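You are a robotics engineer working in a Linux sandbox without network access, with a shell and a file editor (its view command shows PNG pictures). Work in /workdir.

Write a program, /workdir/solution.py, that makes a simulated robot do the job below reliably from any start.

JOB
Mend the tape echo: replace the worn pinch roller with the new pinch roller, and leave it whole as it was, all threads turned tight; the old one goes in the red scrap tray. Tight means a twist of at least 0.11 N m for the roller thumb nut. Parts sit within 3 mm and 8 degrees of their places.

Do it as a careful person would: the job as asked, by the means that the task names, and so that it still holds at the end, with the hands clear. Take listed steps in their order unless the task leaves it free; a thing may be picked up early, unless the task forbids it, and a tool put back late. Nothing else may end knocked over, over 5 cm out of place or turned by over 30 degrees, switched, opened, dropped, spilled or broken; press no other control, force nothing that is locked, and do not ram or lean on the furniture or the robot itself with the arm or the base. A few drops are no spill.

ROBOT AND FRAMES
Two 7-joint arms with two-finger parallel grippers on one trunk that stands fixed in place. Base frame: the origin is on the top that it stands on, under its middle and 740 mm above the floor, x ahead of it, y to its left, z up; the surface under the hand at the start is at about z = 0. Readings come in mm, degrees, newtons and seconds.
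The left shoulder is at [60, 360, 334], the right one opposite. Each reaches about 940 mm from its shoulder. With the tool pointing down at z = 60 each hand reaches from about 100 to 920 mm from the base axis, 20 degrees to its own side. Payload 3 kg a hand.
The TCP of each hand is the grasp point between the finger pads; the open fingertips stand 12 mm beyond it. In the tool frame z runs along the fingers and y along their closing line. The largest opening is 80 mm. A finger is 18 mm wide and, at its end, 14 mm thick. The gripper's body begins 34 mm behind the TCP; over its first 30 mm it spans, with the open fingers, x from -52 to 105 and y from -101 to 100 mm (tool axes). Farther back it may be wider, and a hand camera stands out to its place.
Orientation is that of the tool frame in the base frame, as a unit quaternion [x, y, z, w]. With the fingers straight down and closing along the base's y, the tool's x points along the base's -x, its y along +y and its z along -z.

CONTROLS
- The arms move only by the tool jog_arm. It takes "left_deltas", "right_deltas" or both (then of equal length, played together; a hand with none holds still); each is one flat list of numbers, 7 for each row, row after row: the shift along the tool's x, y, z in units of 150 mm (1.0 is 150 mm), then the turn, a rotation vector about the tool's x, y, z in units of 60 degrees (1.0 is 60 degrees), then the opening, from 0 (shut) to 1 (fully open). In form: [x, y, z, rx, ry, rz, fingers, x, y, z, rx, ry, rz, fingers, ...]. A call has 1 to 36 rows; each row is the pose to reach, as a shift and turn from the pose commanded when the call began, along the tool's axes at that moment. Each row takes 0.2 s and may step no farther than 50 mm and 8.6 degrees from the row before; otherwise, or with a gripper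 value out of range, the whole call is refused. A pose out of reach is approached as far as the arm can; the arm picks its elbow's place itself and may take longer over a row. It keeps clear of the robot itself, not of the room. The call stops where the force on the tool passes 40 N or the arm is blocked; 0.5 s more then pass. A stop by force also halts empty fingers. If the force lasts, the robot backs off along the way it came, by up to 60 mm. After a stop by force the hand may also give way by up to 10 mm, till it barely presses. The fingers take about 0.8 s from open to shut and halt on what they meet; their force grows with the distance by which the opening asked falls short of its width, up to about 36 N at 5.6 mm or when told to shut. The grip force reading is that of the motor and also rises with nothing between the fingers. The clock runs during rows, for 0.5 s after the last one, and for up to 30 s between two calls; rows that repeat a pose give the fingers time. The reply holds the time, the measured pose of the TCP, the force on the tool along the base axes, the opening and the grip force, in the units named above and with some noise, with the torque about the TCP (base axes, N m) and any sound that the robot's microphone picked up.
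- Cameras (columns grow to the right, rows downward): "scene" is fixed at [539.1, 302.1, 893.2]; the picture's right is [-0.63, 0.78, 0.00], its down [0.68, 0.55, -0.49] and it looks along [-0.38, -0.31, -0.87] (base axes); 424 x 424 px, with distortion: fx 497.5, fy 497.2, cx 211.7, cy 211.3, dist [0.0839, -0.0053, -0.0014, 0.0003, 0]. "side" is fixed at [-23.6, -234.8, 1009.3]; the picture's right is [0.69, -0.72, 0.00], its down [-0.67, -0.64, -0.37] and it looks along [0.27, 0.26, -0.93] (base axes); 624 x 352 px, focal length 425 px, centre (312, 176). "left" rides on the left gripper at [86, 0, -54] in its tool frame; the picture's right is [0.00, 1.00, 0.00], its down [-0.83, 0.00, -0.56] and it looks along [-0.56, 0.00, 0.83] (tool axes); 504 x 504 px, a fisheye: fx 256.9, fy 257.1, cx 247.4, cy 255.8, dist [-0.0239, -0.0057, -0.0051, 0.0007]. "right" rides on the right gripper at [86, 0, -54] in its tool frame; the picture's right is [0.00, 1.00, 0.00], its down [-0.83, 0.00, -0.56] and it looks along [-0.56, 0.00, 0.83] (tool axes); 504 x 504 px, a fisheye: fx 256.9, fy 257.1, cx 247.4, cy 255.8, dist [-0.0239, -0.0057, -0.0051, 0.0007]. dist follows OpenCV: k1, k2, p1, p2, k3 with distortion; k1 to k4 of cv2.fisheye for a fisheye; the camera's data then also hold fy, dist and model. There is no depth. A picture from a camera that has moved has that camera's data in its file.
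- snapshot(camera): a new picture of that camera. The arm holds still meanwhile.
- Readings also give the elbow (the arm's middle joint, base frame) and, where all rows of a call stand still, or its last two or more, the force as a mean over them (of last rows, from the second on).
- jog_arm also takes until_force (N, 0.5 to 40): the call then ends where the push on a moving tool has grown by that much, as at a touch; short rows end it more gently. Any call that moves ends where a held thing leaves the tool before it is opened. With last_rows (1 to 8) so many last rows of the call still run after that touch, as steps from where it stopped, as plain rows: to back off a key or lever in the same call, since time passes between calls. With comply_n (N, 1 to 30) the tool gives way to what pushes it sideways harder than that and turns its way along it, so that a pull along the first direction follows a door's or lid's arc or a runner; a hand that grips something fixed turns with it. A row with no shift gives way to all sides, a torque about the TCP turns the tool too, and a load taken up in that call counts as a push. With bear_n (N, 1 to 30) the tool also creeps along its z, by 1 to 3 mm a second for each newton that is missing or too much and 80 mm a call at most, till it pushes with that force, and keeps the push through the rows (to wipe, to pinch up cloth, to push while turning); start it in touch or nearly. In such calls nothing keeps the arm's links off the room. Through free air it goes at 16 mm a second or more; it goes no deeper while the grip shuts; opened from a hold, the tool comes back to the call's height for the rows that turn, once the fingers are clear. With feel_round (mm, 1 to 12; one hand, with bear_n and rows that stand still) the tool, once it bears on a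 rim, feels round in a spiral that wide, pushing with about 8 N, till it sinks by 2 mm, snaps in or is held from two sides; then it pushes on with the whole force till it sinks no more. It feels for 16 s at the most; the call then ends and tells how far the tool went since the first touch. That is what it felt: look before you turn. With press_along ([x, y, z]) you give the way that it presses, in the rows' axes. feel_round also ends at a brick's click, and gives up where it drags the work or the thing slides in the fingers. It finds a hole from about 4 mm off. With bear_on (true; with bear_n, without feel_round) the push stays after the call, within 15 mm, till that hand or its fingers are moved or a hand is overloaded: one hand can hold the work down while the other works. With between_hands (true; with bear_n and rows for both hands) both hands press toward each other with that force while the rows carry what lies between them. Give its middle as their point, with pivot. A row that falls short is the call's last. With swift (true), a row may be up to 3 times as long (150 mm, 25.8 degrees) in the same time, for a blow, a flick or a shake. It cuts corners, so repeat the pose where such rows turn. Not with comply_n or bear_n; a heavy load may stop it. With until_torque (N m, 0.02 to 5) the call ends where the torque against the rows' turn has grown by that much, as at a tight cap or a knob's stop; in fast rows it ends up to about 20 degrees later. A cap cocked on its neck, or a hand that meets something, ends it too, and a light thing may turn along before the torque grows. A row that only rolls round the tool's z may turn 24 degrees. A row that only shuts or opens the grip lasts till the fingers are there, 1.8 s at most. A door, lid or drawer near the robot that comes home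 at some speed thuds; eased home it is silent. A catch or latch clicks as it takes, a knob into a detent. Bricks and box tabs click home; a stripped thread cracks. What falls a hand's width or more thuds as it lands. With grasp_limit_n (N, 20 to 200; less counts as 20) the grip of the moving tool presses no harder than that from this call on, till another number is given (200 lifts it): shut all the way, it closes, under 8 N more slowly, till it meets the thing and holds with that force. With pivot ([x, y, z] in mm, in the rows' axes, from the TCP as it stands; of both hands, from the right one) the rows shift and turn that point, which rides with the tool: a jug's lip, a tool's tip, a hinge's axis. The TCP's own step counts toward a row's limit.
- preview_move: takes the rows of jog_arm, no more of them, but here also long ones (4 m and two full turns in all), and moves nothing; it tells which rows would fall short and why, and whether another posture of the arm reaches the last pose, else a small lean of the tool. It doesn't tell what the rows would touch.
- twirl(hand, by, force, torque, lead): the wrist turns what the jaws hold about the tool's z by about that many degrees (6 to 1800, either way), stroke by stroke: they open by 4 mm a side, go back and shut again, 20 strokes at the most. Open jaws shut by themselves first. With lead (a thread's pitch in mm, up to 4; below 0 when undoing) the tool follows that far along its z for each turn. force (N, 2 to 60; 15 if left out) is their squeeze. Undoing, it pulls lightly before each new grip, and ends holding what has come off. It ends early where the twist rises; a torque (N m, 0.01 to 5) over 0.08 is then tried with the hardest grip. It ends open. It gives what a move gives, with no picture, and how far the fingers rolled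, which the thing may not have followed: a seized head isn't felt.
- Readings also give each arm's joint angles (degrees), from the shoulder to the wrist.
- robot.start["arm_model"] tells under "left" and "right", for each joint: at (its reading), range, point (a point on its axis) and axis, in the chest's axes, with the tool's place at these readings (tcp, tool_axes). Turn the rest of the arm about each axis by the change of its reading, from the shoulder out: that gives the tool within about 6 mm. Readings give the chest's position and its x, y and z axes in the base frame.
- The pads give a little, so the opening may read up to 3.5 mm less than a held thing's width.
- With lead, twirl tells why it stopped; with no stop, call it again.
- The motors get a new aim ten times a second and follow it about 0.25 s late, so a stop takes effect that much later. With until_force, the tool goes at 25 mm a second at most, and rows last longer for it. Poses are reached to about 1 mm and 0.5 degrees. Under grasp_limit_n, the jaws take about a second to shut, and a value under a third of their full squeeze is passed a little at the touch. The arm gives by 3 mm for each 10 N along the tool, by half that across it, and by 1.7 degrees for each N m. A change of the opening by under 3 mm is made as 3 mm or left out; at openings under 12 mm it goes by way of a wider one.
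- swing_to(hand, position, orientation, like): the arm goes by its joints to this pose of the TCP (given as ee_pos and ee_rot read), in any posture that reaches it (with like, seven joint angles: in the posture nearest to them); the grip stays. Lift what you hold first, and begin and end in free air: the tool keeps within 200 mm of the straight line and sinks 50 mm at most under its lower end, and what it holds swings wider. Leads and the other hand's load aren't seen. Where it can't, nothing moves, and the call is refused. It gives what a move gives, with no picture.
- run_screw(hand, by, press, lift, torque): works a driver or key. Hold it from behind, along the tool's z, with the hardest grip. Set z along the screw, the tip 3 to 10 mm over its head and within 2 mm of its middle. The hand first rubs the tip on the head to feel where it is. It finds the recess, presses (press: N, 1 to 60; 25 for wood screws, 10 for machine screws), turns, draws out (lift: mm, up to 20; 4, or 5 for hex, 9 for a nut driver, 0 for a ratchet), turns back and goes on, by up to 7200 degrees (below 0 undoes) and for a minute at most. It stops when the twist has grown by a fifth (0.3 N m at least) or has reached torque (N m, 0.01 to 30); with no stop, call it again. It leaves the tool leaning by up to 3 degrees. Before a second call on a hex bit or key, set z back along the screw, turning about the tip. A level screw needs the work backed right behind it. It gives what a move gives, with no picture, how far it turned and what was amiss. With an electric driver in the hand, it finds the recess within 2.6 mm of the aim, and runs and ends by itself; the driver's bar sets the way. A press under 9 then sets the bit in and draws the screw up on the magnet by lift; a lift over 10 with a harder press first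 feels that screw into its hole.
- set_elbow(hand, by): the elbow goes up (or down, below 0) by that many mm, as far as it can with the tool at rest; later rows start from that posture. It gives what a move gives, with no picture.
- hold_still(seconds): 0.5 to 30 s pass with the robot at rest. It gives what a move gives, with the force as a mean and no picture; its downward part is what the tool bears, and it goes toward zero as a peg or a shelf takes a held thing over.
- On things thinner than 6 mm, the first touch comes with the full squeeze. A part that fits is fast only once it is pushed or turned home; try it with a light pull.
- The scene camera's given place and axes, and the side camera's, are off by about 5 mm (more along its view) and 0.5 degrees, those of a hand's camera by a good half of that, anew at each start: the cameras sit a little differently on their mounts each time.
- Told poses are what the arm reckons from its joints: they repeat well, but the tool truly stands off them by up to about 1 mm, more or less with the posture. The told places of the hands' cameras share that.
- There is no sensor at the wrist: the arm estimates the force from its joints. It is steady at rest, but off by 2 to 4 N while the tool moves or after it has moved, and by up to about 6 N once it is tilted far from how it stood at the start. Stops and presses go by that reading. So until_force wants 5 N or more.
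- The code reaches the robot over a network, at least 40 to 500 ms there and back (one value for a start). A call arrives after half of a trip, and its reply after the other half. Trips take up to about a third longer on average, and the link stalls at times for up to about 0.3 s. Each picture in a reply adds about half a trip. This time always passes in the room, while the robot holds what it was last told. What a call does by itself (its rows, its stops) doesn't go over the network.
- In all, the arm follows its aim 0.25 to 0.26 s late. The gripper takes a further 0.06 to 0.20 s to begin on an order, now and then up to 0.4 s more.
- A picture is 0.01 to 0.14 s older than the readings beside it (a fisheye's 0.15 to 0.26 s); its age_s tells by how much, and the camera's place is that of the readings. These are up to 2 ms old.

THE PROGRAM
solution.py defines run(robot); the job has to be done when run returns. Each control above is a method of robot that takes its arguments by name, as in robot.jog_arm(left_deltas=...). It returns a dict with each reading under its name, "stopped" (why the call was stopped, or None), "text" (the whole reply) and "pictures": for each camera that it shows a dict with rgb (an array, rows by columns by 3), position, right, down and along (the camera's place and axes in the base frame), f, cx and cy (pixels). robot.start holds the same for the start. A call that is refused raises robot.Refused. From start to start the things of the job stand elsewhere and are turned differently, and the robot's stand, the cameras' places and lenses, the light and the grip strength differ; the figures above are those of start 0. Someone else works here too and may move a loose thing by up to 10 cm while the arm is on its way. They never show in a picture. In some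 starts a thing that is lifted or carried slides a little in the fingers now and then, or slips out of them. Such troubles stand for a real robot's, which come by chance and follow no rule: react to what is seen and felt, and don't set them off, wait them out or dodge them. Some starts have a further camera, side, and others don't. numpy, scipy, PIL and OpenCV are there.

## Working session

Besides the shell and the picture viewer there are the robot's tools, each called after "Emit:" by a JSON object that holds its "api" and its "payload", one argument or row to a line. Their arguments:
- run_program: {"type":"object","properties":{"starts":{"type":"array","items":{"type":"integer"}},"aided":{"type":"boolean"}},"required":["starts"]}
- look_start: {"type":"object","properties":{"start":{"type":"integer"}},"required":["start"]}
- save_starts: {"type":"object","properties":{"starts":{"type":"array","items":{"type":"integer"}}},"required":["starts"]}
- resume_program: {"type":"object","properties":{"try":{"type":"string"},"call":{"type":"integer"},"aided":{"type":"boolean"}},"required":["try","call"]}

Start 0 reads:
time: 0.0
left_ee_pos: [483.7, -39.5, 414.5]
left_ee_rot: [0.0, 1.0, 0.0, 0.0]
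left_wrist_force: [0.0, 0.0, 0.0]
left_ft_torque: [0.0, 0.0, 0.0]
left_opening: 80.1
left_finger_force: 0.1
left_joint angles: [35.5, 3.7, 8.1, 101.8, -0.5, 74.6, 43.7]
left_elbow: [136.0, 292.1, 643.8]
right_ee_pos: [343.4, -412.7, 376.2]
right_ee_rot: [0.0, 1.0, 0.0, 0.0]
right_wrist_force: [0.0, 0.0, 0.0]
right_ft_torque: [0.0, 0.0, 0.0]
right_opening: 80.1
right_finger_force: 0.0
right_joint angles: [-9.0, -50.7, -1.2, 155.0, -1.0, 75.8, -9.5]
right_elbow: [-130.0, -332.2, 598.1]
chest position: [0.2, -0.1, 334.0]
chest axes: [[1.0, 0.0, 0.0], [0.0, 1.0, 0.0], [0.0, 0.0, 1.0]]
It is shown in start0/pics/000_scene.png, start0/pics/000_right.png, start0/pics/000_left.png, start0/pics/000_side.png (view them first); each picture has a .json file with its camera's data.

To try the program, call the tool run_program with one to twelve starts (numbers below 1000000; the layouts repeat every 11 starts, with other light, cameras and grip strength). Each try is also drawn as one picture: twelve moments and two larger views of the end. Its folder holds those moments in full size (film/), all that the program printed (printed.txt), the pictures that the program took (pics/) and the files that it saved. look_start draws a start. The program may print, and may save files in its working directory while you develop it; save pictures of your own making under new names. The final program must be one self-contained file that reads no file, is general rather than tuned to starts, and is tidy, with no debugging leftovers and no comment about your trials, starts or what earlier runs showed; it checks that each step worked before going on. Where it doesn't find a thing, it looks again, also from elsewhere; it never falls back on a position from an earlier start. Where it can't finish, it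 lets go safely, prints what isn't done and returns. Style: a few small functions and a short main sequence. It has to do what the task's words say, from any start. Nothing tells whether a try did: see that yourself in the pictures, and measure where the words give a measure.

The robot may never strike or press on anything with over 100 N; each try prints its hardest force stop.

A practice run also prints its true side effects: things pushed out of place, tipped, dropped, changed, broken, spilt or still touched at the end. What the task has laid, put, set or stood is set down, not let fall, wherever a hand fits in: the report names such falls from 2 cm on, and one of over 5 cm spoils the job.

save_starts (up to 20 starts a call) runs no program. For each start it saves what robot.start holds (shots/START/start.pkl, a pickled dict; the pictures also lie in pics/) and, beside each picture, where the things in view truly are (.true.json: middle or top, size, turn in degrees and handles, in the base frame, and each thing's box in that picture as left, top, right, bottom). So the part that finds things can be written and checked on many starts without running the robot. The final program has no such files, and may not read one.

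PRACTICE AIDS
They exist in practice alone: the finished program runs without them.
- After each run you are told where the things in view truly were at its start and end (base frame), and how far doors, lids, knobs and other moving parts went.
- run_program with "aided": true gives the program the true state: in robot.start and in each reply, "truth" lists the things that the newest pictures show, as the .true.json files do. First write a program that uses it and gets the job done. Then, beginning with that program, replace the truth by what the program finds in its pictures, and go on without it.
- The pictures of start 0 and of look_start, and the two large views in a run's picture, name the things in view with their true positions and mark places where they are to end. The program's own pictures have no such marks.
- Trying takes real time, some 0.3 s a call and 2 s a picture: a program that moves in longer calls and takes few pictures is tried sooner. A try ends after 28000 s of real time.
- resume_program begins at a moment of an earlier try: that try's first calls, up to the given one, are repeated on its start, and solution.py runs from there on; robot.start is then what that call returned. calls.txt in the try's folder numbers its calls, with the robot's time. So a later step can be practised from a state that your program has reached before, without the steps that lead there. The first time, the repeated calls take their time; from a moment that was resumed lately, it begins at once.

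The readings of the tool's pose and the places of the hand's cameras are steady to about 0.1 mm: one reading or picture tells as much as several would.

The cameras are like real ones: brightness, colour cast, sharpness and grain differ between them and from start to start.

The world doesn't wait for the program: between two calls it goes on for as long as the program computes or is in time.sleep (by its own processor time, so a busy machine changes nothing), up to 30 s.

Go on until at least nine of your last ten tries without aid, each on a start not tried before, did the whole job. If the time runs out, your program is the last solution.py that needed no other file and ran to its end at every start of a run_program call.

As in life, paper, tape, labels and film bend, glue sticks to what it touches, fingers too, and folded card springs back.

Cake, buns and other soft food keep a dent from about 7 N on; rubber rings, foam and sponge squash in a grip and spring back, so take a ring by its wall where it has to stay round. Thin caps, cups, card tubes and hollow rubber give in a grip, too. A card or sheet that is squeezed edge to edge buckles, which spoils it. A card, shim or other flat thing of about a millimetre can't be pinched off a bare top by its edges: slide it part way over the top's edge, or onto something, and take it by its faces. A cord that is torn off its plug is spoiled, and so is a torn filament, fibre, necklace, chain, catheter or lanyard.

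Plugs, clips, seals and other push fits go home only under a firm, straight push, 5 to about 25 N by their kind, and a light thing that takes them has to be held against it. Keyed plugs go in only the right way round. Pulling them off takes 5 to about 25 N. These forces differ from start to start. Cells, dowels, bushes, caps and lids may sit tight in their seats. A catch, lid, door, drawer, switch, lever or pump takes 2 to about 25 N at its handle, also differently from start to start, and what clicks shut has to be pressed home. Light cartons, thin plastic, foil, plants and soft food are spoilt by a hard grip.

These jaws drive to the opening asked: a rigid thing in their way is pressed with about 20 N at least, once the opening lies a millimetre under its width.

```bash
cd /workdir; ls -laR . | head -50; cat start0/pics/*.json; nproc; free -g; python3 -c "import cv2, numpy, scipy; print(cv2.__version__, numpy.__version__, scipy.__version__)"; python3 --version
```

```text
.:
total 16
drwxr-xr-x  4 agent agent 4096 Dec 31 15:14 .
drwxr-xr-x 22 root  root  4096 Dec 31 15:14 ..
drwxr-xr-x  2 agent agent 4096 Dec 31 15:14 pics
drwxr-xr-x  3 agent agent 4096 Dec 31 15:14 start0

./pics:
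total 8
drwxr-xr-x 2 agent agent 4096 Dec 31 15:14 .
drwxr-xr-x 4 agent agent 4096 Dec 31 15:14 ..

./start0:
total 12
drwxr-xr-x 3 agent agent 4096 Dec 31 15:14 .
drwxr-xr-x 4 agent agent 4096 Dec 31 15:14 ..
drwxr-xr-x 2 agent agent 4096 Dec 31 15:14 pics

./start0/pics:
total 1140
drwxr-xr-x 2 agent agent   4096 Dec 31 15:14 .
drwxr-xr-x 3 agent agent   4096 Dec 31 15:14 ..
-rw-r--r-- 1 agent agent    272 Jan  1  1970 000_left.json
-rw-r--r-- 1 agent agent 274760 Jan  1  1970 000_left.png
-rw-r--r-- 1 agent agent    273 Jan  1  1970 000_right.json
-rw-r--r-- 1 agent agent 296215 Jan  1  1970 000_right.png
-rw-r--r-- 1 agent agent    274 Jan  1  1970 000_scene.json
-rw-r--r-- 1 agent agent 230428 Jan  1  1970 000_scene.png
-rw-r--r-- 1 agent agent    197 Jan  1  1970 000_side.json
-rw-r--r-- 1 agent agent 329097 Jan  1  1970 000_side.png
{"position": [397.5, -39.7, 469.2], "right": [0.0008, 1.0, -0.0005], "down": [0.8267, -0.0004, 0.5626], "along": [0.5626, -0.0009, -0.8267], "f": 256.9, "cx": 247.4, "cy": 255.8, "fy": 257.1, "dist": [-0.0239, -0.0057, -0.0051, 0.0007], "model": "fisheye", "age_s": 0.239}{"position": [257.1, -412.7, 430.2], "right": [0.0008, 1.0, -0.0008], "down": [0.8269, -0.0001, 0.5624], "along": [0.5624, -0.0012, -0.8269], "f": 256.9, "cx": 247.4, "cy": 255.8, "fy": 257.1, "dist": [-0.0239, -0.0057, -0.0051, 0.0007], "model": "fisheye", "age_s": 0.202}{"position": [539.1, 302.1, 893.2], "right": [-0.6299, 0.7767, 0.0], "down": [0.6784, 0.5502, -0.4869], "along": [-0.3782, -0.3067, -0.8735], "f": 497.5, "cx": 211.7, "cy": 211.3, "fy": 497.2, "dist": [0.0839, -0.0053, -0.0014, 0.0003, 0], "model": "radial", "age_s": 0.035}{"position": [-23.6, -234.8, 1009.3], "right": [0.6904, -0.7234, 0.0], "down": [-0.6719, -0.6413, -0.3704], "along": [0.2679, 0.2557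, -0.9289], "f": 424.6, "cx": 312.0, "cy": 176.0, "age_s": 0.036}2
               total        used        free      shared  buff/cache   available
Mem:               3           0           3           0           0           3
Swap:              0           0           0
4.12.0 2.3.5 1.16.1
Python 3.13.15
```

View /workdir/start0/pics/000_scene.png

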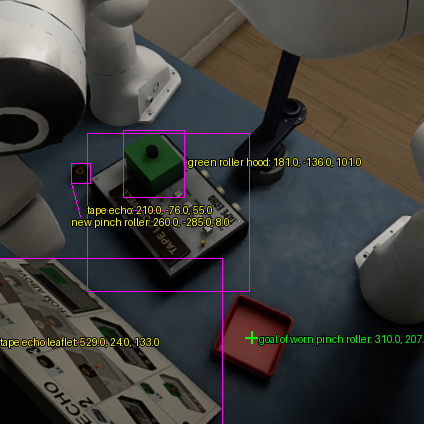

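View /workdir/start0/pics/000_right.png

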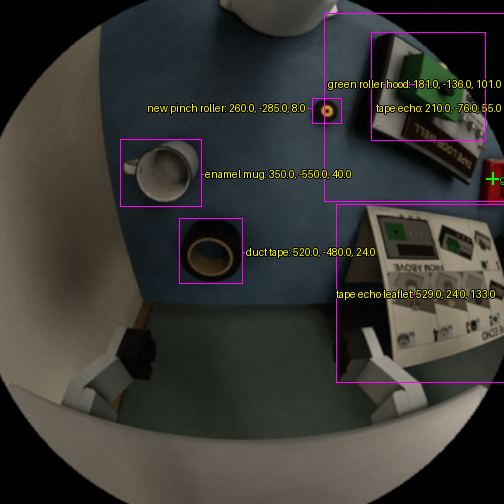

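View /workdir/start0/pics/000_left.png

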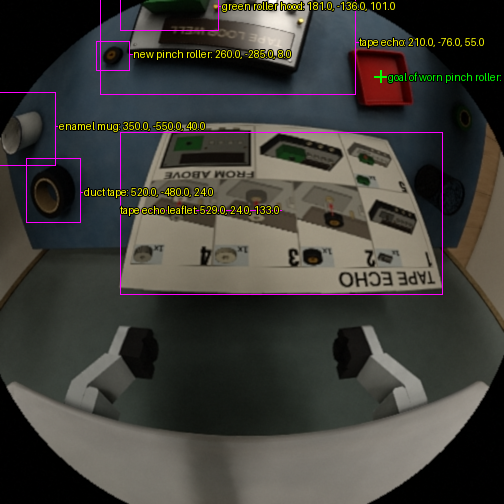

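View /workdir/start0/pics/000_side.png

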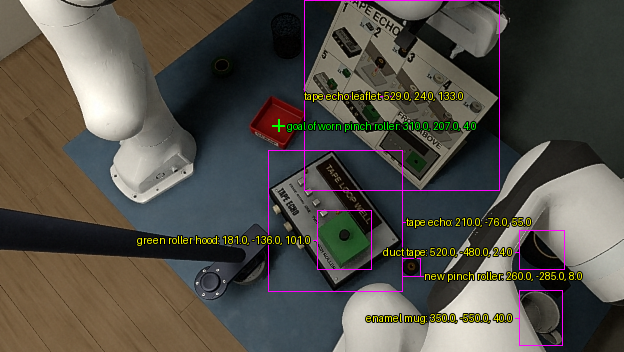

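Emit:
{"api": "save_starts", "payload": {
  "starts": [0,1,2,3,4,5,6,7,8,9,10]
}}

```text
shots/0: start.pkl, pics/000_scene.true.json, pics/000_right.true.json, pics/000_left.true.json, pics/000_side.true.json
shots/1: start.pkl, pics/000_scene.true.json, pics/000_right.true.json, pics/000_left.true.json, pics/000_side.true.json
shots/2: start.pkl, pics/000_scene.true.json, pics/000_right.true.json, pics/000_left.true.json, pics/000_side.true.json
shots/3: start.pkl, pics/000_scene.true.json, pics/000_right.true.json, pics/000_left.true.json, pics/000_side.true.json
shots/4: start.pkl, pics/000_scene.true.json, pics/000_right.true.json, pics/000_left.true.json, pics/000_side.true.json
shots/5: start.pkl, pics/000_scene.true.json, pics/000_right.true.json, pics/000_left.true.json, pics/000_side.true.json
shots/6: start.pkl, pics/000_scene.true.json, pics/000_right.true.json, pics/000_left.true.json, pics/000_side.true.json
shots/7: start.pkl, pics/000_scene.true.json, pics/000_right.true.json, pics/000_left.true.json, pics/000_side.true.json
shots/8: start.pkl, pics/000_scene.true.json, pics/000_right.true.json, pics/000_left.true.json, pics/000_side.true.json
shots/9: start.pkl, pics/000_scene.true.json, pics/000_right.true.json, pics/000_left.true.json, pics/000_side.true.json
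shots/10: start.pkl, pics/000_scene.true.json, pics/000_right.true.json, pics/000_left.true.json, pics/000_side.true.json
```

```bash
cd /workdir; ls -R shots/0; cat shots/0/pics/000_side.true.json; echo; python3 -c "
import pickle
s=pickle.load(open('shots/0/start.pkl','rb'))
for k,v in s.items():
    if k=='pictures':
        for c,p in v.items(): print(c,{a:(b if a!='rgb' else b.shape) for a,b in p.items()})
    else: print(k,repr(v))
"
```

```text
shots/0:
pics
start.pkl

shots/0/pics:
000_left.json
000_left.png
000_left.true.json
000_right.json
000_right.png
000_right.true.json
000_scene.json
000_scene.png
000_scene.true.json
000_side.json
000_side.png
000_side.true.json
{"time_s": 0.0, "things": [{"name": "tape echo", "centre": [210.0, -76.0, 55.0], "size": [280.0, 202.0, 110.0], "yaw": -102.0, "tilt": 0, "foot_top_z": [0.0, 110.0], "box": [268, 150, 402, 291]}, {"name": "new pinch roller", "centre": [260.0, -285.0, 8.0], "size": [37.0, 37.0, 16.0], "yaw": 143.0, "tilt": 0, "foot_top_z": [0.0, 16.0], "box": [402, 258, 420, 276]}, {"name": "green roller hood", "centre": [181.0, -136.0, 101.0], "size": [91.0, 75.0, 77.0], "yaw": -102.0, "tilt": 0, "foot_top_z": [62.0, 139.0], "box": [317, 210, 371, 269]}, {"name": "red scrap tray inside", "top": [310.0, 207.0, 4.0], "size": [96.0, 96.0], "yaw": -76.0}, {"name": "tape echo leaflet", "centre": [529.0, 24.0, 133.0], "size": [420.0, 193.0, 265.0], "yaw": -91.0, "tilt": 0, "foot_top_z": [0.0, 265.0], "box": [304, 0, 499, 190]}, {"name": "enamel mug", "centre": [350.0, -550.0, 40.0], "size": [118.0, 86.0, 80.0], "yaw": -102.0, "tilt": 0, "foot_top_z": [0.0, 80.0], "handles": [[338.0, -606.0, 51.0]], "box": [519, 290, 562, 345]}, {"name": "duct tape", "centre": [520.0, -480.0, 24.0], "size": [115.0, 115.0, 48.0], "yaw": -105.0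, "tilt": 0, "foot_top_z": [0.0, 48.0], "box": [519, 230, 564, 269]}]}
stopped None
text 'time: 0.0\nleft_ee_pos: [483.7, -39.5, 414.5]\nleft_ee_rot: [0.0, 1.0, 0.0, 0.0]\nleft_wrist_force: [0.0, 0.0, 0.0]\nleft_ft_torque: [0.0, 0.0, 0.0]\nleft_opening: 80.1\nleft_finger_force: 0.1\nleft_joint angles: [35.5, 3.7, 8.1, 101.8, -0.5, 74.6, 43.7]\nleft_elbow: [136.0, 292.1, 643.8]\nright_ee_pos: [343.4, -412.7, 376.2]\nright_ee_rot: [0.0, 1.0, 0.0, 0.0]\nright_wrist_force: [0.0, 0.0, 0.0]\nright_ft_torque: [0.0, 0.0, 0.0]\nright_opening: 80.1\nright_finger_force: 0.0\nright_joint angles: [-9.0, -50.7, -1.2, 155.0, -1.0, 75.8, -9.5]\nright_elbow: [-130.0, -332.2, 598.1]\nchest position: [0.2, -0.1, 334.0]\nchest axes: [[1.0, 0.0, 0.0], [0.0, 1.0, 0.0], [0.0, 0.0, 1.0]]'
time 0.0
left_ee_pos [483.7, -39.5, 414.5]
left_ee_rot [0.0, 1.0, 0.0, 0.0]
left_wrist_force [0.0, 0.0, 0.0]
left_ft_torque [0.0, 0.0, 0.0]
left_opening 80.1
left_finger_force 0.1
left_joint angles [35.5, 3.7, 8.1, 101.8, -0.5, 74.6, 43.7]
left_elbow [136.0, 292.1, 643.8]
right_ee_pos [343.4, -412.7, 376.2]
right_ee_rot [0.0, 1.0, 0.0, 0.0]
right_wrist_force [0.0, 0.0, 0.0]
right_ft_torque [0.0, 0.0, 0.0]
right_opening 80.1
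right_finger_force 0.0
right_joint angles [-9.0, -50.7, -1.2, 155.0, -1.0, 75.8, -9.5]
right_elbow [-130.0, -332.2, 598.1]
chest position [0.2, -0.1, 334.0]
chest axes [[1.0, 0.0, 0.0], [0.0, 1.0, 0.0], [0.0, 0.0, 1.0]]
scene {'position': array([539.1, 302.1, 893.2]), 'right': array([-0.6299,  0.7767,  0.    ]), 'down': array([ 0.6784,  0.5502, -0.4869]), 'along': array([-0.3782, -0.3067, -0.8735]), 'f': 497.5, 'cx': 211.7, 'cy': 211.3, 'fy': 497.2, 'dist': array([ 0.0839, -0.0053, -0.0014,  0.0003,  0.    ]), 'model': 'radial', 'age_s': 0.035, 'rgb': (424, 424, 3)}
right {'position': array([ 257.1, -412.7,  430.2]), 'right': array([ 8.e-04,  1.e+00, -8.e-04]), 'down': array([ 8.269e-01, -1.000e-04,  5.624e-01]), 'along': array([ 0.5624, -0.0012, -0.8269]), 'f': 256.9, 'cx': 247.4, 'cy': 255.8, 'fy': 257.1, 'dist': array([-0.0239, -0.0057, -0.0051,  0.0007]), 'model': 'fisheye', 'age_s': 0.202, 'rgb': (504, 504, 3)}
left {'position': array([397.5, -39.7, 469.2]), 'right': array([ 8.e-04,  1.e+00, -5.e-04]), 'down': array([ 8.267e-01, -4.000e-04,  5.626e-01]), 'along': array([ 0.5626, -0.0009, -0.8267]), 'f': 256.9, 'cx': 247.4, 'cy': 255.8, 'fy': 257.1, 'dist': array([-0.0239, -0.0057, -0.0051,  0.0007]), 'model': 'fisheye', 'age_s': 0.239, 'rgb': (504, 504, 3)}
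side {'position': array([ -23.6, -234.8, 1009.3]), 'right': array([ 0.6904, -0.7234,  0.    ]), 'down': array([-0.6719, -0.6413, -0.3704]), 'along': array([ 0.2679,  0.2557, -0.9289]), 'f': 424.6, 'cx': 312.0, 'cy': 176.0, 'age_s': 0.036, 'rgb': (352, 624, 3)}
arm_model {'left': {'at': [35.51, 3.66, 8.06, 101.81, -0.54, 74.59, 43.7], 'range': [[-164.0, 164.0], [-99.0, 99.0], [-164.0, 164.0], [6.0, 174.0], [-164.0, 164.0], [-33.0, 179.0], [-209.0, 119.0]], 'point': [[60.0, 360.0, 0.0], [60.0, 360.0, 0.0], [76.4, 348.3, 315.4], [136.0, 291.5, 310.2], [420.1, 21.2, 287.6], [420.1, 21.2, 287.6], [483.7, -39.6, 180.5]], 'axis': [[0.0, 0.0, -1.0], [0.5808, 0.814, 0.0], [-0.0519, 0.037, -0.998], [0.6891, 0.7247, -0.0089], [-0.6969, 0.666, 0.266], [0.6909, 0.723, 0.0001], [0.0002, -0.0003, 1.0]], 'slides': [False, False, False, False, False, False, False], 'tcp': [483.6, -39.6, 80.5], 'tool_axes': [[-1.0, 0.0, 0.0002], [0.0, 1.0, 0.0003], [-0.0002, 0.0003, -1.0]]}, 'right': {'at': [-9.01, -50.69, -1.24, 154.95, -1.02, 75.77, -9.54], 'range': [[-164.0, 164.0], [-99.0, 99.0], [-164.0, 164.0], [6.0, 174.0], [-164.0, 164.0], [-33.0, 179.0], [-209.0, 119.0]], 'point': [[60.0, -360.0, 0.0], [60.0, -360.0, 0.0], [-181.5, -321.7, 200.2], [-130.2, -331.6, 264.0], [256.6, -398.2, 249.4], [256.6, -398.2, 249.4], [343.4, -412.8, 142.3]], 'axis': [[0.0, 0.0, 1.0], [0.1566, 0.9877, 0.0], [-0.7642, 0.1212, 0.6335], [0.1701, 0.9853, 0.0167], [0.9557, -0.1608, -0.2464], [0.1658, 0.9862, -0.0005], [-0.0006, -0.0004, -1.0]], 'slides': [False, False, False, False, False, False, False], 'tcp': [343.3, -412.8, 42.3], 'tool_axes': [[-1.0, 0.0, 0.0006], [0.0, 1.0, -0.0004], [-0.0006, -0.0004, -1.0]]}}
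```

```bash
cd /workdir; python3 -c "
import json,glob,pickle
for i in range(11):
    d={}
    for f in sorted(glob.glob(f'shots/{i}/pics/*.true.json')):
        j=json.load(open(f))
        for t in (j if isinstance(j,list) else j['things']):
            d[t['name']]={k:v for k,v in t.items() if k not in('name','box')}
    s=pickle.load(open(f'shots/{i}/start.pkl','rb'))
    print(i,s['left_ee_pos'],s['right_ee_pos'],list(s['pictures']))
    for k,v in d.items(): print('   ',k,v)
"
```

```text
0 [483.7, -39.5, 414.5] [343.4, -412.7, 376.2] ['scene', 'right', 'left', 'side']
    tape echo {'centre': [210.0, -76.0, 55.0], 'size': [280.0, 202.0, 110.0], 'yaw': -102.0, 'tilt': 0, 'foot_top_z': [0.0, 110.0]}
    new pinch roller {'centre': [260.0, -285.0, 8.0], 'size': [37.0, 37.0, 16.0], 'yaw': 143.0, 'tilt': 0, 'foot_top_z': [0.0, 16.0]}
    green roller hood {'centre': [181.0, -136.0, 101.0], 'size': [91.0, 75.0, 77.0], 'yaw': -102.0, 'tilt': 0, 'foot_top_z': [62.0, 139.0]}
    red scrap tray inside {'top': [310.0, 207.0, 4.0], 'size': [96.0, 96.0], 'yaw': -76.0}
    tape echo leaflet {'centre': [529.0, 24.0, 133.0], 'size': [420.0, 193.0, 265.0], 'yaw': -91.0, 'tilt': 0, 'foot_top_z': [0.0, 265.0]}
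    enamel mug {'centre': [350.0, -550.0, 40.0], 'size': [118.0, 86.0, 80.0], 'yaw': -102.0, 'tilt': 0, 'foot_top_z': [0.0, 80.0], 'handles': [[338.0, -606.0, 51.0]]}
    duct tape {'centre': [520.0, -480.0, 24.0], 'size': [115.0, 115.0, 48.0], 'yaw': -105.0, 'tilt': 0, 'foot_top_z': [0.0, 48.0]}
1 [597.8, 227.2, 336.8] [602.3, -204.7, 375.4] ['scene', 'right', 'left', 'side']
    tape echo {'centre': [246.0, 23.0, 55.0], 'size': [280.0, 202.0, 110.0], 'yaw': -74.0, 'tilt': 0, 'foot_top_z': [0.0, 110.0]}
    new pinch roller {'centre': [204.0, -281.0, 8.0], 'size': [37.0, 37.0, 16.0], 'yaw': 53.0, 'tilt': 0, 'foot_top_z': [0.0, 16.0]}
    green roller hood {'centre': [248.0, -44.0, 101.0], 'size': [91.0, 75.0, 77.0], 'yaw': -74.0, 'tilt': 0, 'foot_top_z': [62.0, 139.0]}
    red scrap tray inside {'top': [274.0, 339.0, 4.0], 'size': [96.0, 96.0], 'yaw': -101.0}
    tape echo leaflet {'centre': [560.0, 70.0, 133.0], 'size': [420.0, 193.0, 265.0], 'yaw': -89.0, 'tilt': 0, 'foot_top_z': [0.0, 265.0]}
    pen pot {'centre': [510.0, 470.0, 49.0], 'size': [80.0, 80.0, 98.0], 'yaw': -71.0, 'tilt': 0, 'foot_top_z': [0.0, 98.0]}
    duct tape {'centre': [520.0, -380.0, 24.0], 'size': [115.0, 115.0, 48.0], 'yaw': -105.0, 'tilt': 0, 'foot_top_z': [0.0, 48.0]}
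2 [418.8, 390.2, 351.6] [530.1, 0.8, 331.0] ['scene', 'right', 'left', 'side']
    tape echo {'centre': [271.0, 105.0, 55.0], 'size': [280.0, 202.0, 110.0], 'yaw': -84.0, 'tilt': 0, 'foot_top_z': [0.0, 110.0]}
    new pinch roller {'centre': [116.0, 8.0, 8.0], 'size': [37.0, 37.0, 16.0], 'yaw': -71.0, 'tilt': 0, 'foot_top_z': [0.0, 16.0]}
    green roller hood {'centre': [262.0, 39.0, 101.0], 'size': [91.0, 75.0, 77.0], 'yaw': -84.0, 'tilt': 0, 'foot_top_z': [62.0, 139.0]}
    red scrap tray inside {'top': [246.0, 380.0, 4.0], 'size': [96.0, 96.0], 'yaw': -91.0}
    tape echo leaflet {'centre': [513.0, 77.0, 133.0], 'size': [420.0, 193.0, 265.0], 'yaw': -89.0, 'tilt': 0, 'foot_top_z': [0.0, 265.0]}
    pen pot {'centre': [510.0, 520.0, 49.0], 'size': [80.0, 80.0, 98.0], 'yaw': -71.0, 'tilt': 0, 'foot_top_z': [0.0, 98.0]}
    red scrap tray {'centre': [246.0, 380.0, 18.0], 'size': [110.0, 110.0, 35.0], 'yaw': -91.0, 'tilt': 0, 'foot_top_z': [0.0, 35.0]}
    insulating tape {'centre': [330.0, 600.0, 10.0], 'size': [62.0, 62.0, 19.0], 'yaw': -76.0, 'tilt': 0, 'foot_top_z': [0.0, 19.0]}
3 [484.7, -26.9, 418.8] [451.7, -499.9, 380.5] ['scene', 'right', 'left', 'side']
    tape echo {'centre': [288.0, -97.0, 55.0], 'size': [280.0, 202.0, 110.0], 'yaw': -119.0, 'tilt': 0, 'foot_top_z': [0.0, 110.0]}
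    new pinch roller {'centre': [431.0, -325.0, 8.0], 'size': [37.0, 37.0, 16.0], 'yaw': -70.0, 'tilt': 0, 'foot_top_z': [0.0, 16.0]}
    green roller hood {'centre': [243.0, -147.0, 101.0], 'size': [91.0, 75.0, 77.0], 'yaw': -119.0, 'tilt': 0, 'foot_top_z': [62.0, 139.0]}
    red scrap tray inside {'top': [278.0, 183.0, 4.0], 'size': [96.0, 96.0], 'yaw': -74.0}
    tape echo leaflet {'centre': [599.0, -102.0, 133.0], 'size': [420.0, 193.0, 265.0], 'yaw': -96.0, 'tilt': 0, 'foot_top_z': [0.0, 265.0]}
    enamel mug {'centre': [400.0, -600.0, 40.0], 'size': [118.0, 86.0, 80.0], 'yaw': -102.0, 'tilt': 0, 'foot_top_z': [0.0, 80.0], 'handles': [[388.0, -656.0, 51.0]]}
    duct tape {'centre': [570.0, -530.0, 24.0], 'size': [115.0, 115.0, 48.0], 'yaw': -105.0, 'tilt': 0, 'foot_top_z': [0.0, 48.0]}
4 [473.3, 237.8, 368.6] [539.9, -160.9, 338.1] ['scene', 'right', 'left', 'side']
    tape echo {'centre': [270.0, 69.0, 55.0], 'size': [280.0, 202.0, 110.0], 'yaw': -75.0, 'tilt': 0, 'foot_top_z': [0.0, 110.0]}
    new pinch roller {'centre': [172.0, -266.0, 8.0], 'size': [37.0, 37.0, 16.0], 'yaw': -114.0, 'tilt': 0, 'foot_top_z': [0.0, 16.0]}
    green roller hood {'centre': [272.0, 2.0, 101.0], 'size': [91.0, 75.0, 77.0], 'yaw': -75.0, 'tilt': 0, 'foot_top_z': [62.0, 139.0]}
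    red scrap tray inside {'top': [254.0, 391.0, 4.0], 'size': [96.0, 96.0], 'yaw': -103.0}
    tape echo leaflet {'centre': [590.0, 159.0, 133.0], 'size': [420.0, 193.0, 265.0], 'yaw': -85.0, 'tilt': 0, 'foot_top_z': [0.0, 265.0]}
    duct tape {'centre': [570.0, -330.0, 24.0], 'size': [115.0, 115.0, 48.0], 'yaw': -105.0, 'tilt': 0, 'foot_top_z': [0.0, 48.0]}
    enamel mug {'centre': [400.0, -400.0, 40.0], 'size': [118.0, 86.0, 80.0], 'yaw': -102.0, 'tilt': 0, 'foot_top_z': [0.0, 80.0], 'handles': [[388.0, -456.0, 51.0]]}
    pen pot {'centre': [560.0, 520.0, 49.0], 'size': [80.0, 80.0, 98.0], 'yaw': -71.0, 'tilt': 0, 'foot_top_z': [0.0, 98.0]}
    red scrap tray {'centre': [254.0, 391.0, 18.0], 'size': [110.0, 110.0, 35.0], 'yaw': -103.0, 'tilt': 0, 'foot_top_z': [0.0, 35.0]}
5 [549.4, 90.6, 353.9] [480.0, -404.9, 366.5] ['scene', 'right', 'left', 'side']
    tape echo {'centre': [223.0, -35.0, 55.0], 'size': [280.0, 202.0, 110.0], 'yaw': -92.0, 'tilt': 0, 'foot_top_z': [0.0, 110.0]}
    new pinch roller {'centre': [294.0, -244.0, 8.0], 'size': [37.0, 37.0, 16.0], 'yaw': -51.0, 'tilt': 0, 'foot_top_z': [0.0, 16.0]}
    green roller hood {'centre': [204.0, -100.0, 101.0], 'size': [91.0, 75.0, 77.0], 'yaw': -92.0, 'tilt': 0, 'foot_top_z': [62.0, 139.0]}
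    red scrap tray inside {'top': [247.0, 264.0, 4.0], 'size': [96.0, 96.0], 'yaw': -108.0}
    tape echo leaflet {'centre': [483.0, -48.0, 133.0], 'size': [420.0, 193.0, 265.0], 'yaw': -94.0, 'tilt': 0, 'foot_top_z': [0.0, 265.0]}
    enamel mug {'centre': [400.0, -500.0, 40.0], 'size': [118.0, 86.0, 80.0], 'yaw': -102.0, 'tilt': 0, 'foot_top_z': [0.0, 80.0], 'handles': [[388.0, -556.0, 51.0]]}
    duct tape {'centre': [570.0, -430.0, 24.0], 'size': [115.0, 115.0, 48.0], 'yaw': -105.0, 'tilt': 0, 'foot_top_z': [0.0, 48.0]}
6 [637.0, 215.9, 346.5] [537.7, -248.3, 360.6] ['scene', 'right', 'left', 'side']
    tape echo {'centre': [214.0, 14.0, 55.0], 'size': [280.0, 202.0, 110.0], 'yaw': -100.0, 'tilt': 0, 'foot_top_z': [0.0, 110.0]}
    new pinch roller {'centre': [249.0, -244.0, 8.0], 'size': [37.0, 37.0, 16.0], 'yaw': -177.0, 'tilt': 0, 'foot_top_z': [0.0, 16.0]}
    green roller hood {'centre': [187.0, -48.0, 101.0], 'size': [91.0, 75.0, 77.0], 'yaw': -100.0, 'tilt': 0, 'foot_top_z': [62.0, 139.0]}
    red scrap tray inside {'top': [211.0, 255.0, 4.0], 'size': [96.0, 96.0], 'yaw': -102.0}
    tape echo leaflet {'centre': [509.0, -64.0, 133.0], 'size': [420.0, 193.0, 265.0], 'yaw': -104.0, 'tilt': 0, 'foot_top_z': [0.0, 265.0]}
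    pen pot {'centre': [560.0, 420.0, 49.0], 'size': [80.0, 80.0, 98.0], 'yaw': -71.0, 'tilt': 0, 'foot_top_z': [0.0, 98.0]}
    duct tape {'centre': [570.0, -430.0, 24.0], 'size': [115.0, 115.0, 48.0], 'yaw': -105.0, 'tilt': 0, 'foot_top_z': [0.0, 48.0]}
    enamel mug {'centre': [400.0, -500.0, 40.0], 'size': [118.0, 86.0, 80.0], 'yaw': -102.0, 'tilt': 0, 'foot_top_z': [0.0, 80.0], 'handles': [[388.0, -556.0, 51.0]]}
7 [484.9, -17.3, 383.9] [399.3, -497.2, 378.2] ['scene', 'right', 'left', 'side']
    tape echo {'centre': [294.0, -243.0, 55.0], 'size': [280.0, 202.0, 110.0], 'yaw': -85.0, 'tilt': 0, 'foot_top_z': [0.0, 110.0]}
    new pinch roller {'centre': [206.0, -556.0, 8.0], 'size': [37.0, 37.0, 16.0], 'yaw': 21.0, 'tilt': 0, 'foot_top_z': [0.0, 16.0]}
    green roller hood {'centre': [283.0, -310.0, 101.0], 'size': [91.0, 75.0, 77.0], 'yaw': -85.0, 'tilt': 0, 'foot_top_z': [62.0, 139.0]}
    red scrap tray inside {'top': [187.0, -2.0, 4.0], 'size': [96.0, 96.0], 'yaw': -63.0}
    enamel mug {'centre': [400.0, -700.0, 40.0], 'size': [118.0, 86.0, 80.0], 'yaw': -102.0, 'tilt': 0, 'foot_top_z': [0.0, 80.0], 'handles': [[388.0, -756.0, 51.0]]}
    tape echo leaflet {'centre': [596.0, -281.0, 133.0], 'size': [420.0, 193.0, 265.0], 'yaw': -90.0, 'tilt': 0, 'foot_top_z': [0.0, 265.0]}
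    duct tape {'centre': [570.0, -630.0, 24.0], 'size': [115.0, 115.0, 48.0], 'yaw': -105.0, 'tilt': 0, 'foot_top_z': [0.0, 48.0]}
    pen pot {'centre': [560.0, 220.0, 49.0], 'size': [80.0, 80.0, 98.0], 'yaw': -71.0, 'tilt': 0, 'foot_top_z': [0.0, 98.0]}
8 [552.4, 198.1, 320.8] [515.8, -263.9, 320.9] ['scene', 'right', 'left', 'side']
    tape echo {'centre': [265.0, 26.0, 55.0], 'size': [280.0, 202.0, 110.0], 'yaw': -107.0, 'tilt': 0, 'foot_top_z': [0.0, 110.0]}
    new pinch roller {'centre': [381.0, -255.0, 8.0], 'size': [37.0, 37.0, 16.0], 'yaw': -75.0, 'tilt': 0, 'foot_top_z': [0.0, 16.0]}
    green roller hood {'centre': [231.0, -31.0, 101.0], 'size': [91.0, 75.0, 77.0], 'yaw': -107.0, 'tilt': 0, 'foot_top_z': [62.0, 139.0]}
    red scrap tray inside {'top': [246.0, 323.0, 4.0], 'size': [96.0, 96.0], 'yaw': -127.0}
    tape echo leaflet {'centre': [561.0, 6.0, 133.0], 'size': [420.0, 193.0, 265.0], 'yaw': -98.0, 'tilt': 0, 'foot_top_z': [0.0, 265.0]}
    duct tape {'centre': [570.0, -380.0, 24.0], 'size': [115.0, 115.0, 48.0], 'yaw': -105.0, 'tilt': 0, 'foot_top_z': [0.0, 48.0]}
    enamel mug {'centre': [400.0, -450.0, 40.0], 'size': [118.0, 86.0, 80.0], 'yaw': -102.0, 'tilt': 0, 'foot_top_z': [0.0, 80.0], 'handles': [[388.0, -506.0, 51.0]]}
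    pen pot {'centre': [560.0, 470.0, 49.0], 'size': [80.0, 80.0, 98.0], 'yaw': -71.0, 'tilt': 0, 'foot_top_z': [0.0, 98.0]}
9 [526.6, -2.1, 379.9] [399.6, -446.5, 384.2] ['scene', 'right', 'left', 'side']
    tape echo {'centre': [284.0, -148.0, 55.0], 'size': [280.0, 202.0, 110.0], 'yaw': -82.0, 'tilt': 0, 'foot_top_z': [0.0, 110.0]}
    new pinch roller {'centre': [121.0, -70.0, 8.0], 'size': [37.0, 37.0, 16.0], 'yaw': 126.0, 'tilt': 0, 'foot_top_z': [0.0, 16.0]}
    green roller hood {'centre': [277.0, -215.0, 101.0], 'size': [91.0, 75.0, 77.0], 'yaw': -82.0, 'tilt': 0, 'foot_top_z': [62.0, 139.0]}
    red scrap tray inside {'top': [93.0, 150.0, 4.0], 'size': [96.0, 96.0], 'yaw': -92.0}
    tape echo leaflet {'centre': [542.0, -30.0, 133.0], 'size': [420.0, 193.0, 265.0], 'yaw': -87.0, 'tilt': 0, 'foot_top_z': [0.0, 265.0]}
    enamel mug {'centre': [350.0, -550.0, 40.0], 'size': [118.0, 86.0, 80.0], 'yaw': -102.0, 'tilt': 0, 'foot_top_z': [0.0, 80.0], 'handles': [[338.0, -606.0, 51.0]]}
    duct tape {'centre': [520.0, -480.0, 24.0], 'size': [115.0, 115.0, 48.0], 'yaw': -105.0, 'tilt': 0, 'foot_top_z': [0.0, 48.0]}
10 [484.6, 25.9, 400.8] [427.1, -536.3, 344.1] ['scene', 'right', 'left', 'side']
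    tape echo {'centre': [285.0, -99.0, 55.0], 'size': [280.0, 202.0, 110.0], 'yaw': -68.0, 'tilt': 0, 'foot_top_z': [0.0, 110.0]}
    new pinch roller {'centre': [224.0, -381.0, 8.0], 'size': [37.0, 37.0, 16.0], 'yaw': 20.0, 'tilt': 0, 'foot_top_z': [0.0, 16.0]}
    green roller hood {'centre': [294.0, -165.0, 101.0], 'size': [91.0, 75.0, 77.0], 'yaw': -68.0, 'tilt': 0, 'foot_top_z': [62.0, 139.0]}
    red scrap tray inside {'top': [199.0, 195.0, 4.0], 'size': [96.0, 96.0], 'yaw': -103.0}
    enamel mug {'centre': [350.0, -600.0, 40.0], 'size': [118.0, 86.0, 80.0], 'yaw': -102.0, 'tilt': 0, 'foot_top_z': [0.0, 80.0], 'handles': [[338.0, -656.0, 51.0]]}
    duct tape {'centre': [520.0, -530.0, 24.0], 'size': [115.0, 115.0, 48.0], 'yaw': -105.0, 'tilt': 0, 'foot_top_z': [0.0, 48.0]}
    tape echo leaflet {'centre': [563.0, -184.0, 133.0], 'size': [420.0, 193.0, 265.0], 'yaw': -88.0, 'tilt': 0, 'foot_top_z': [0.0, 265.0]}
```

```bash
cd /workdir; mkdir -p tmp; python3 -c "
import cv2,numpy as np
for cam in ['scene','side','left','right']:
    ims=[cv2.imread(f'shots/{i}/pics/000_{cam}.png') for i in range(11)]
    ims.append(np.zeros_like(ims[0]))
    n=4 if cam!='side' else 3
    rows=[np.hstack(ims[i:i+n]) for i in range(0,12,n)]
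    cv2.imwrite(f'tmp/all_{cam}.png',np.vstack(rows))
"
```

```text
(no output)
```

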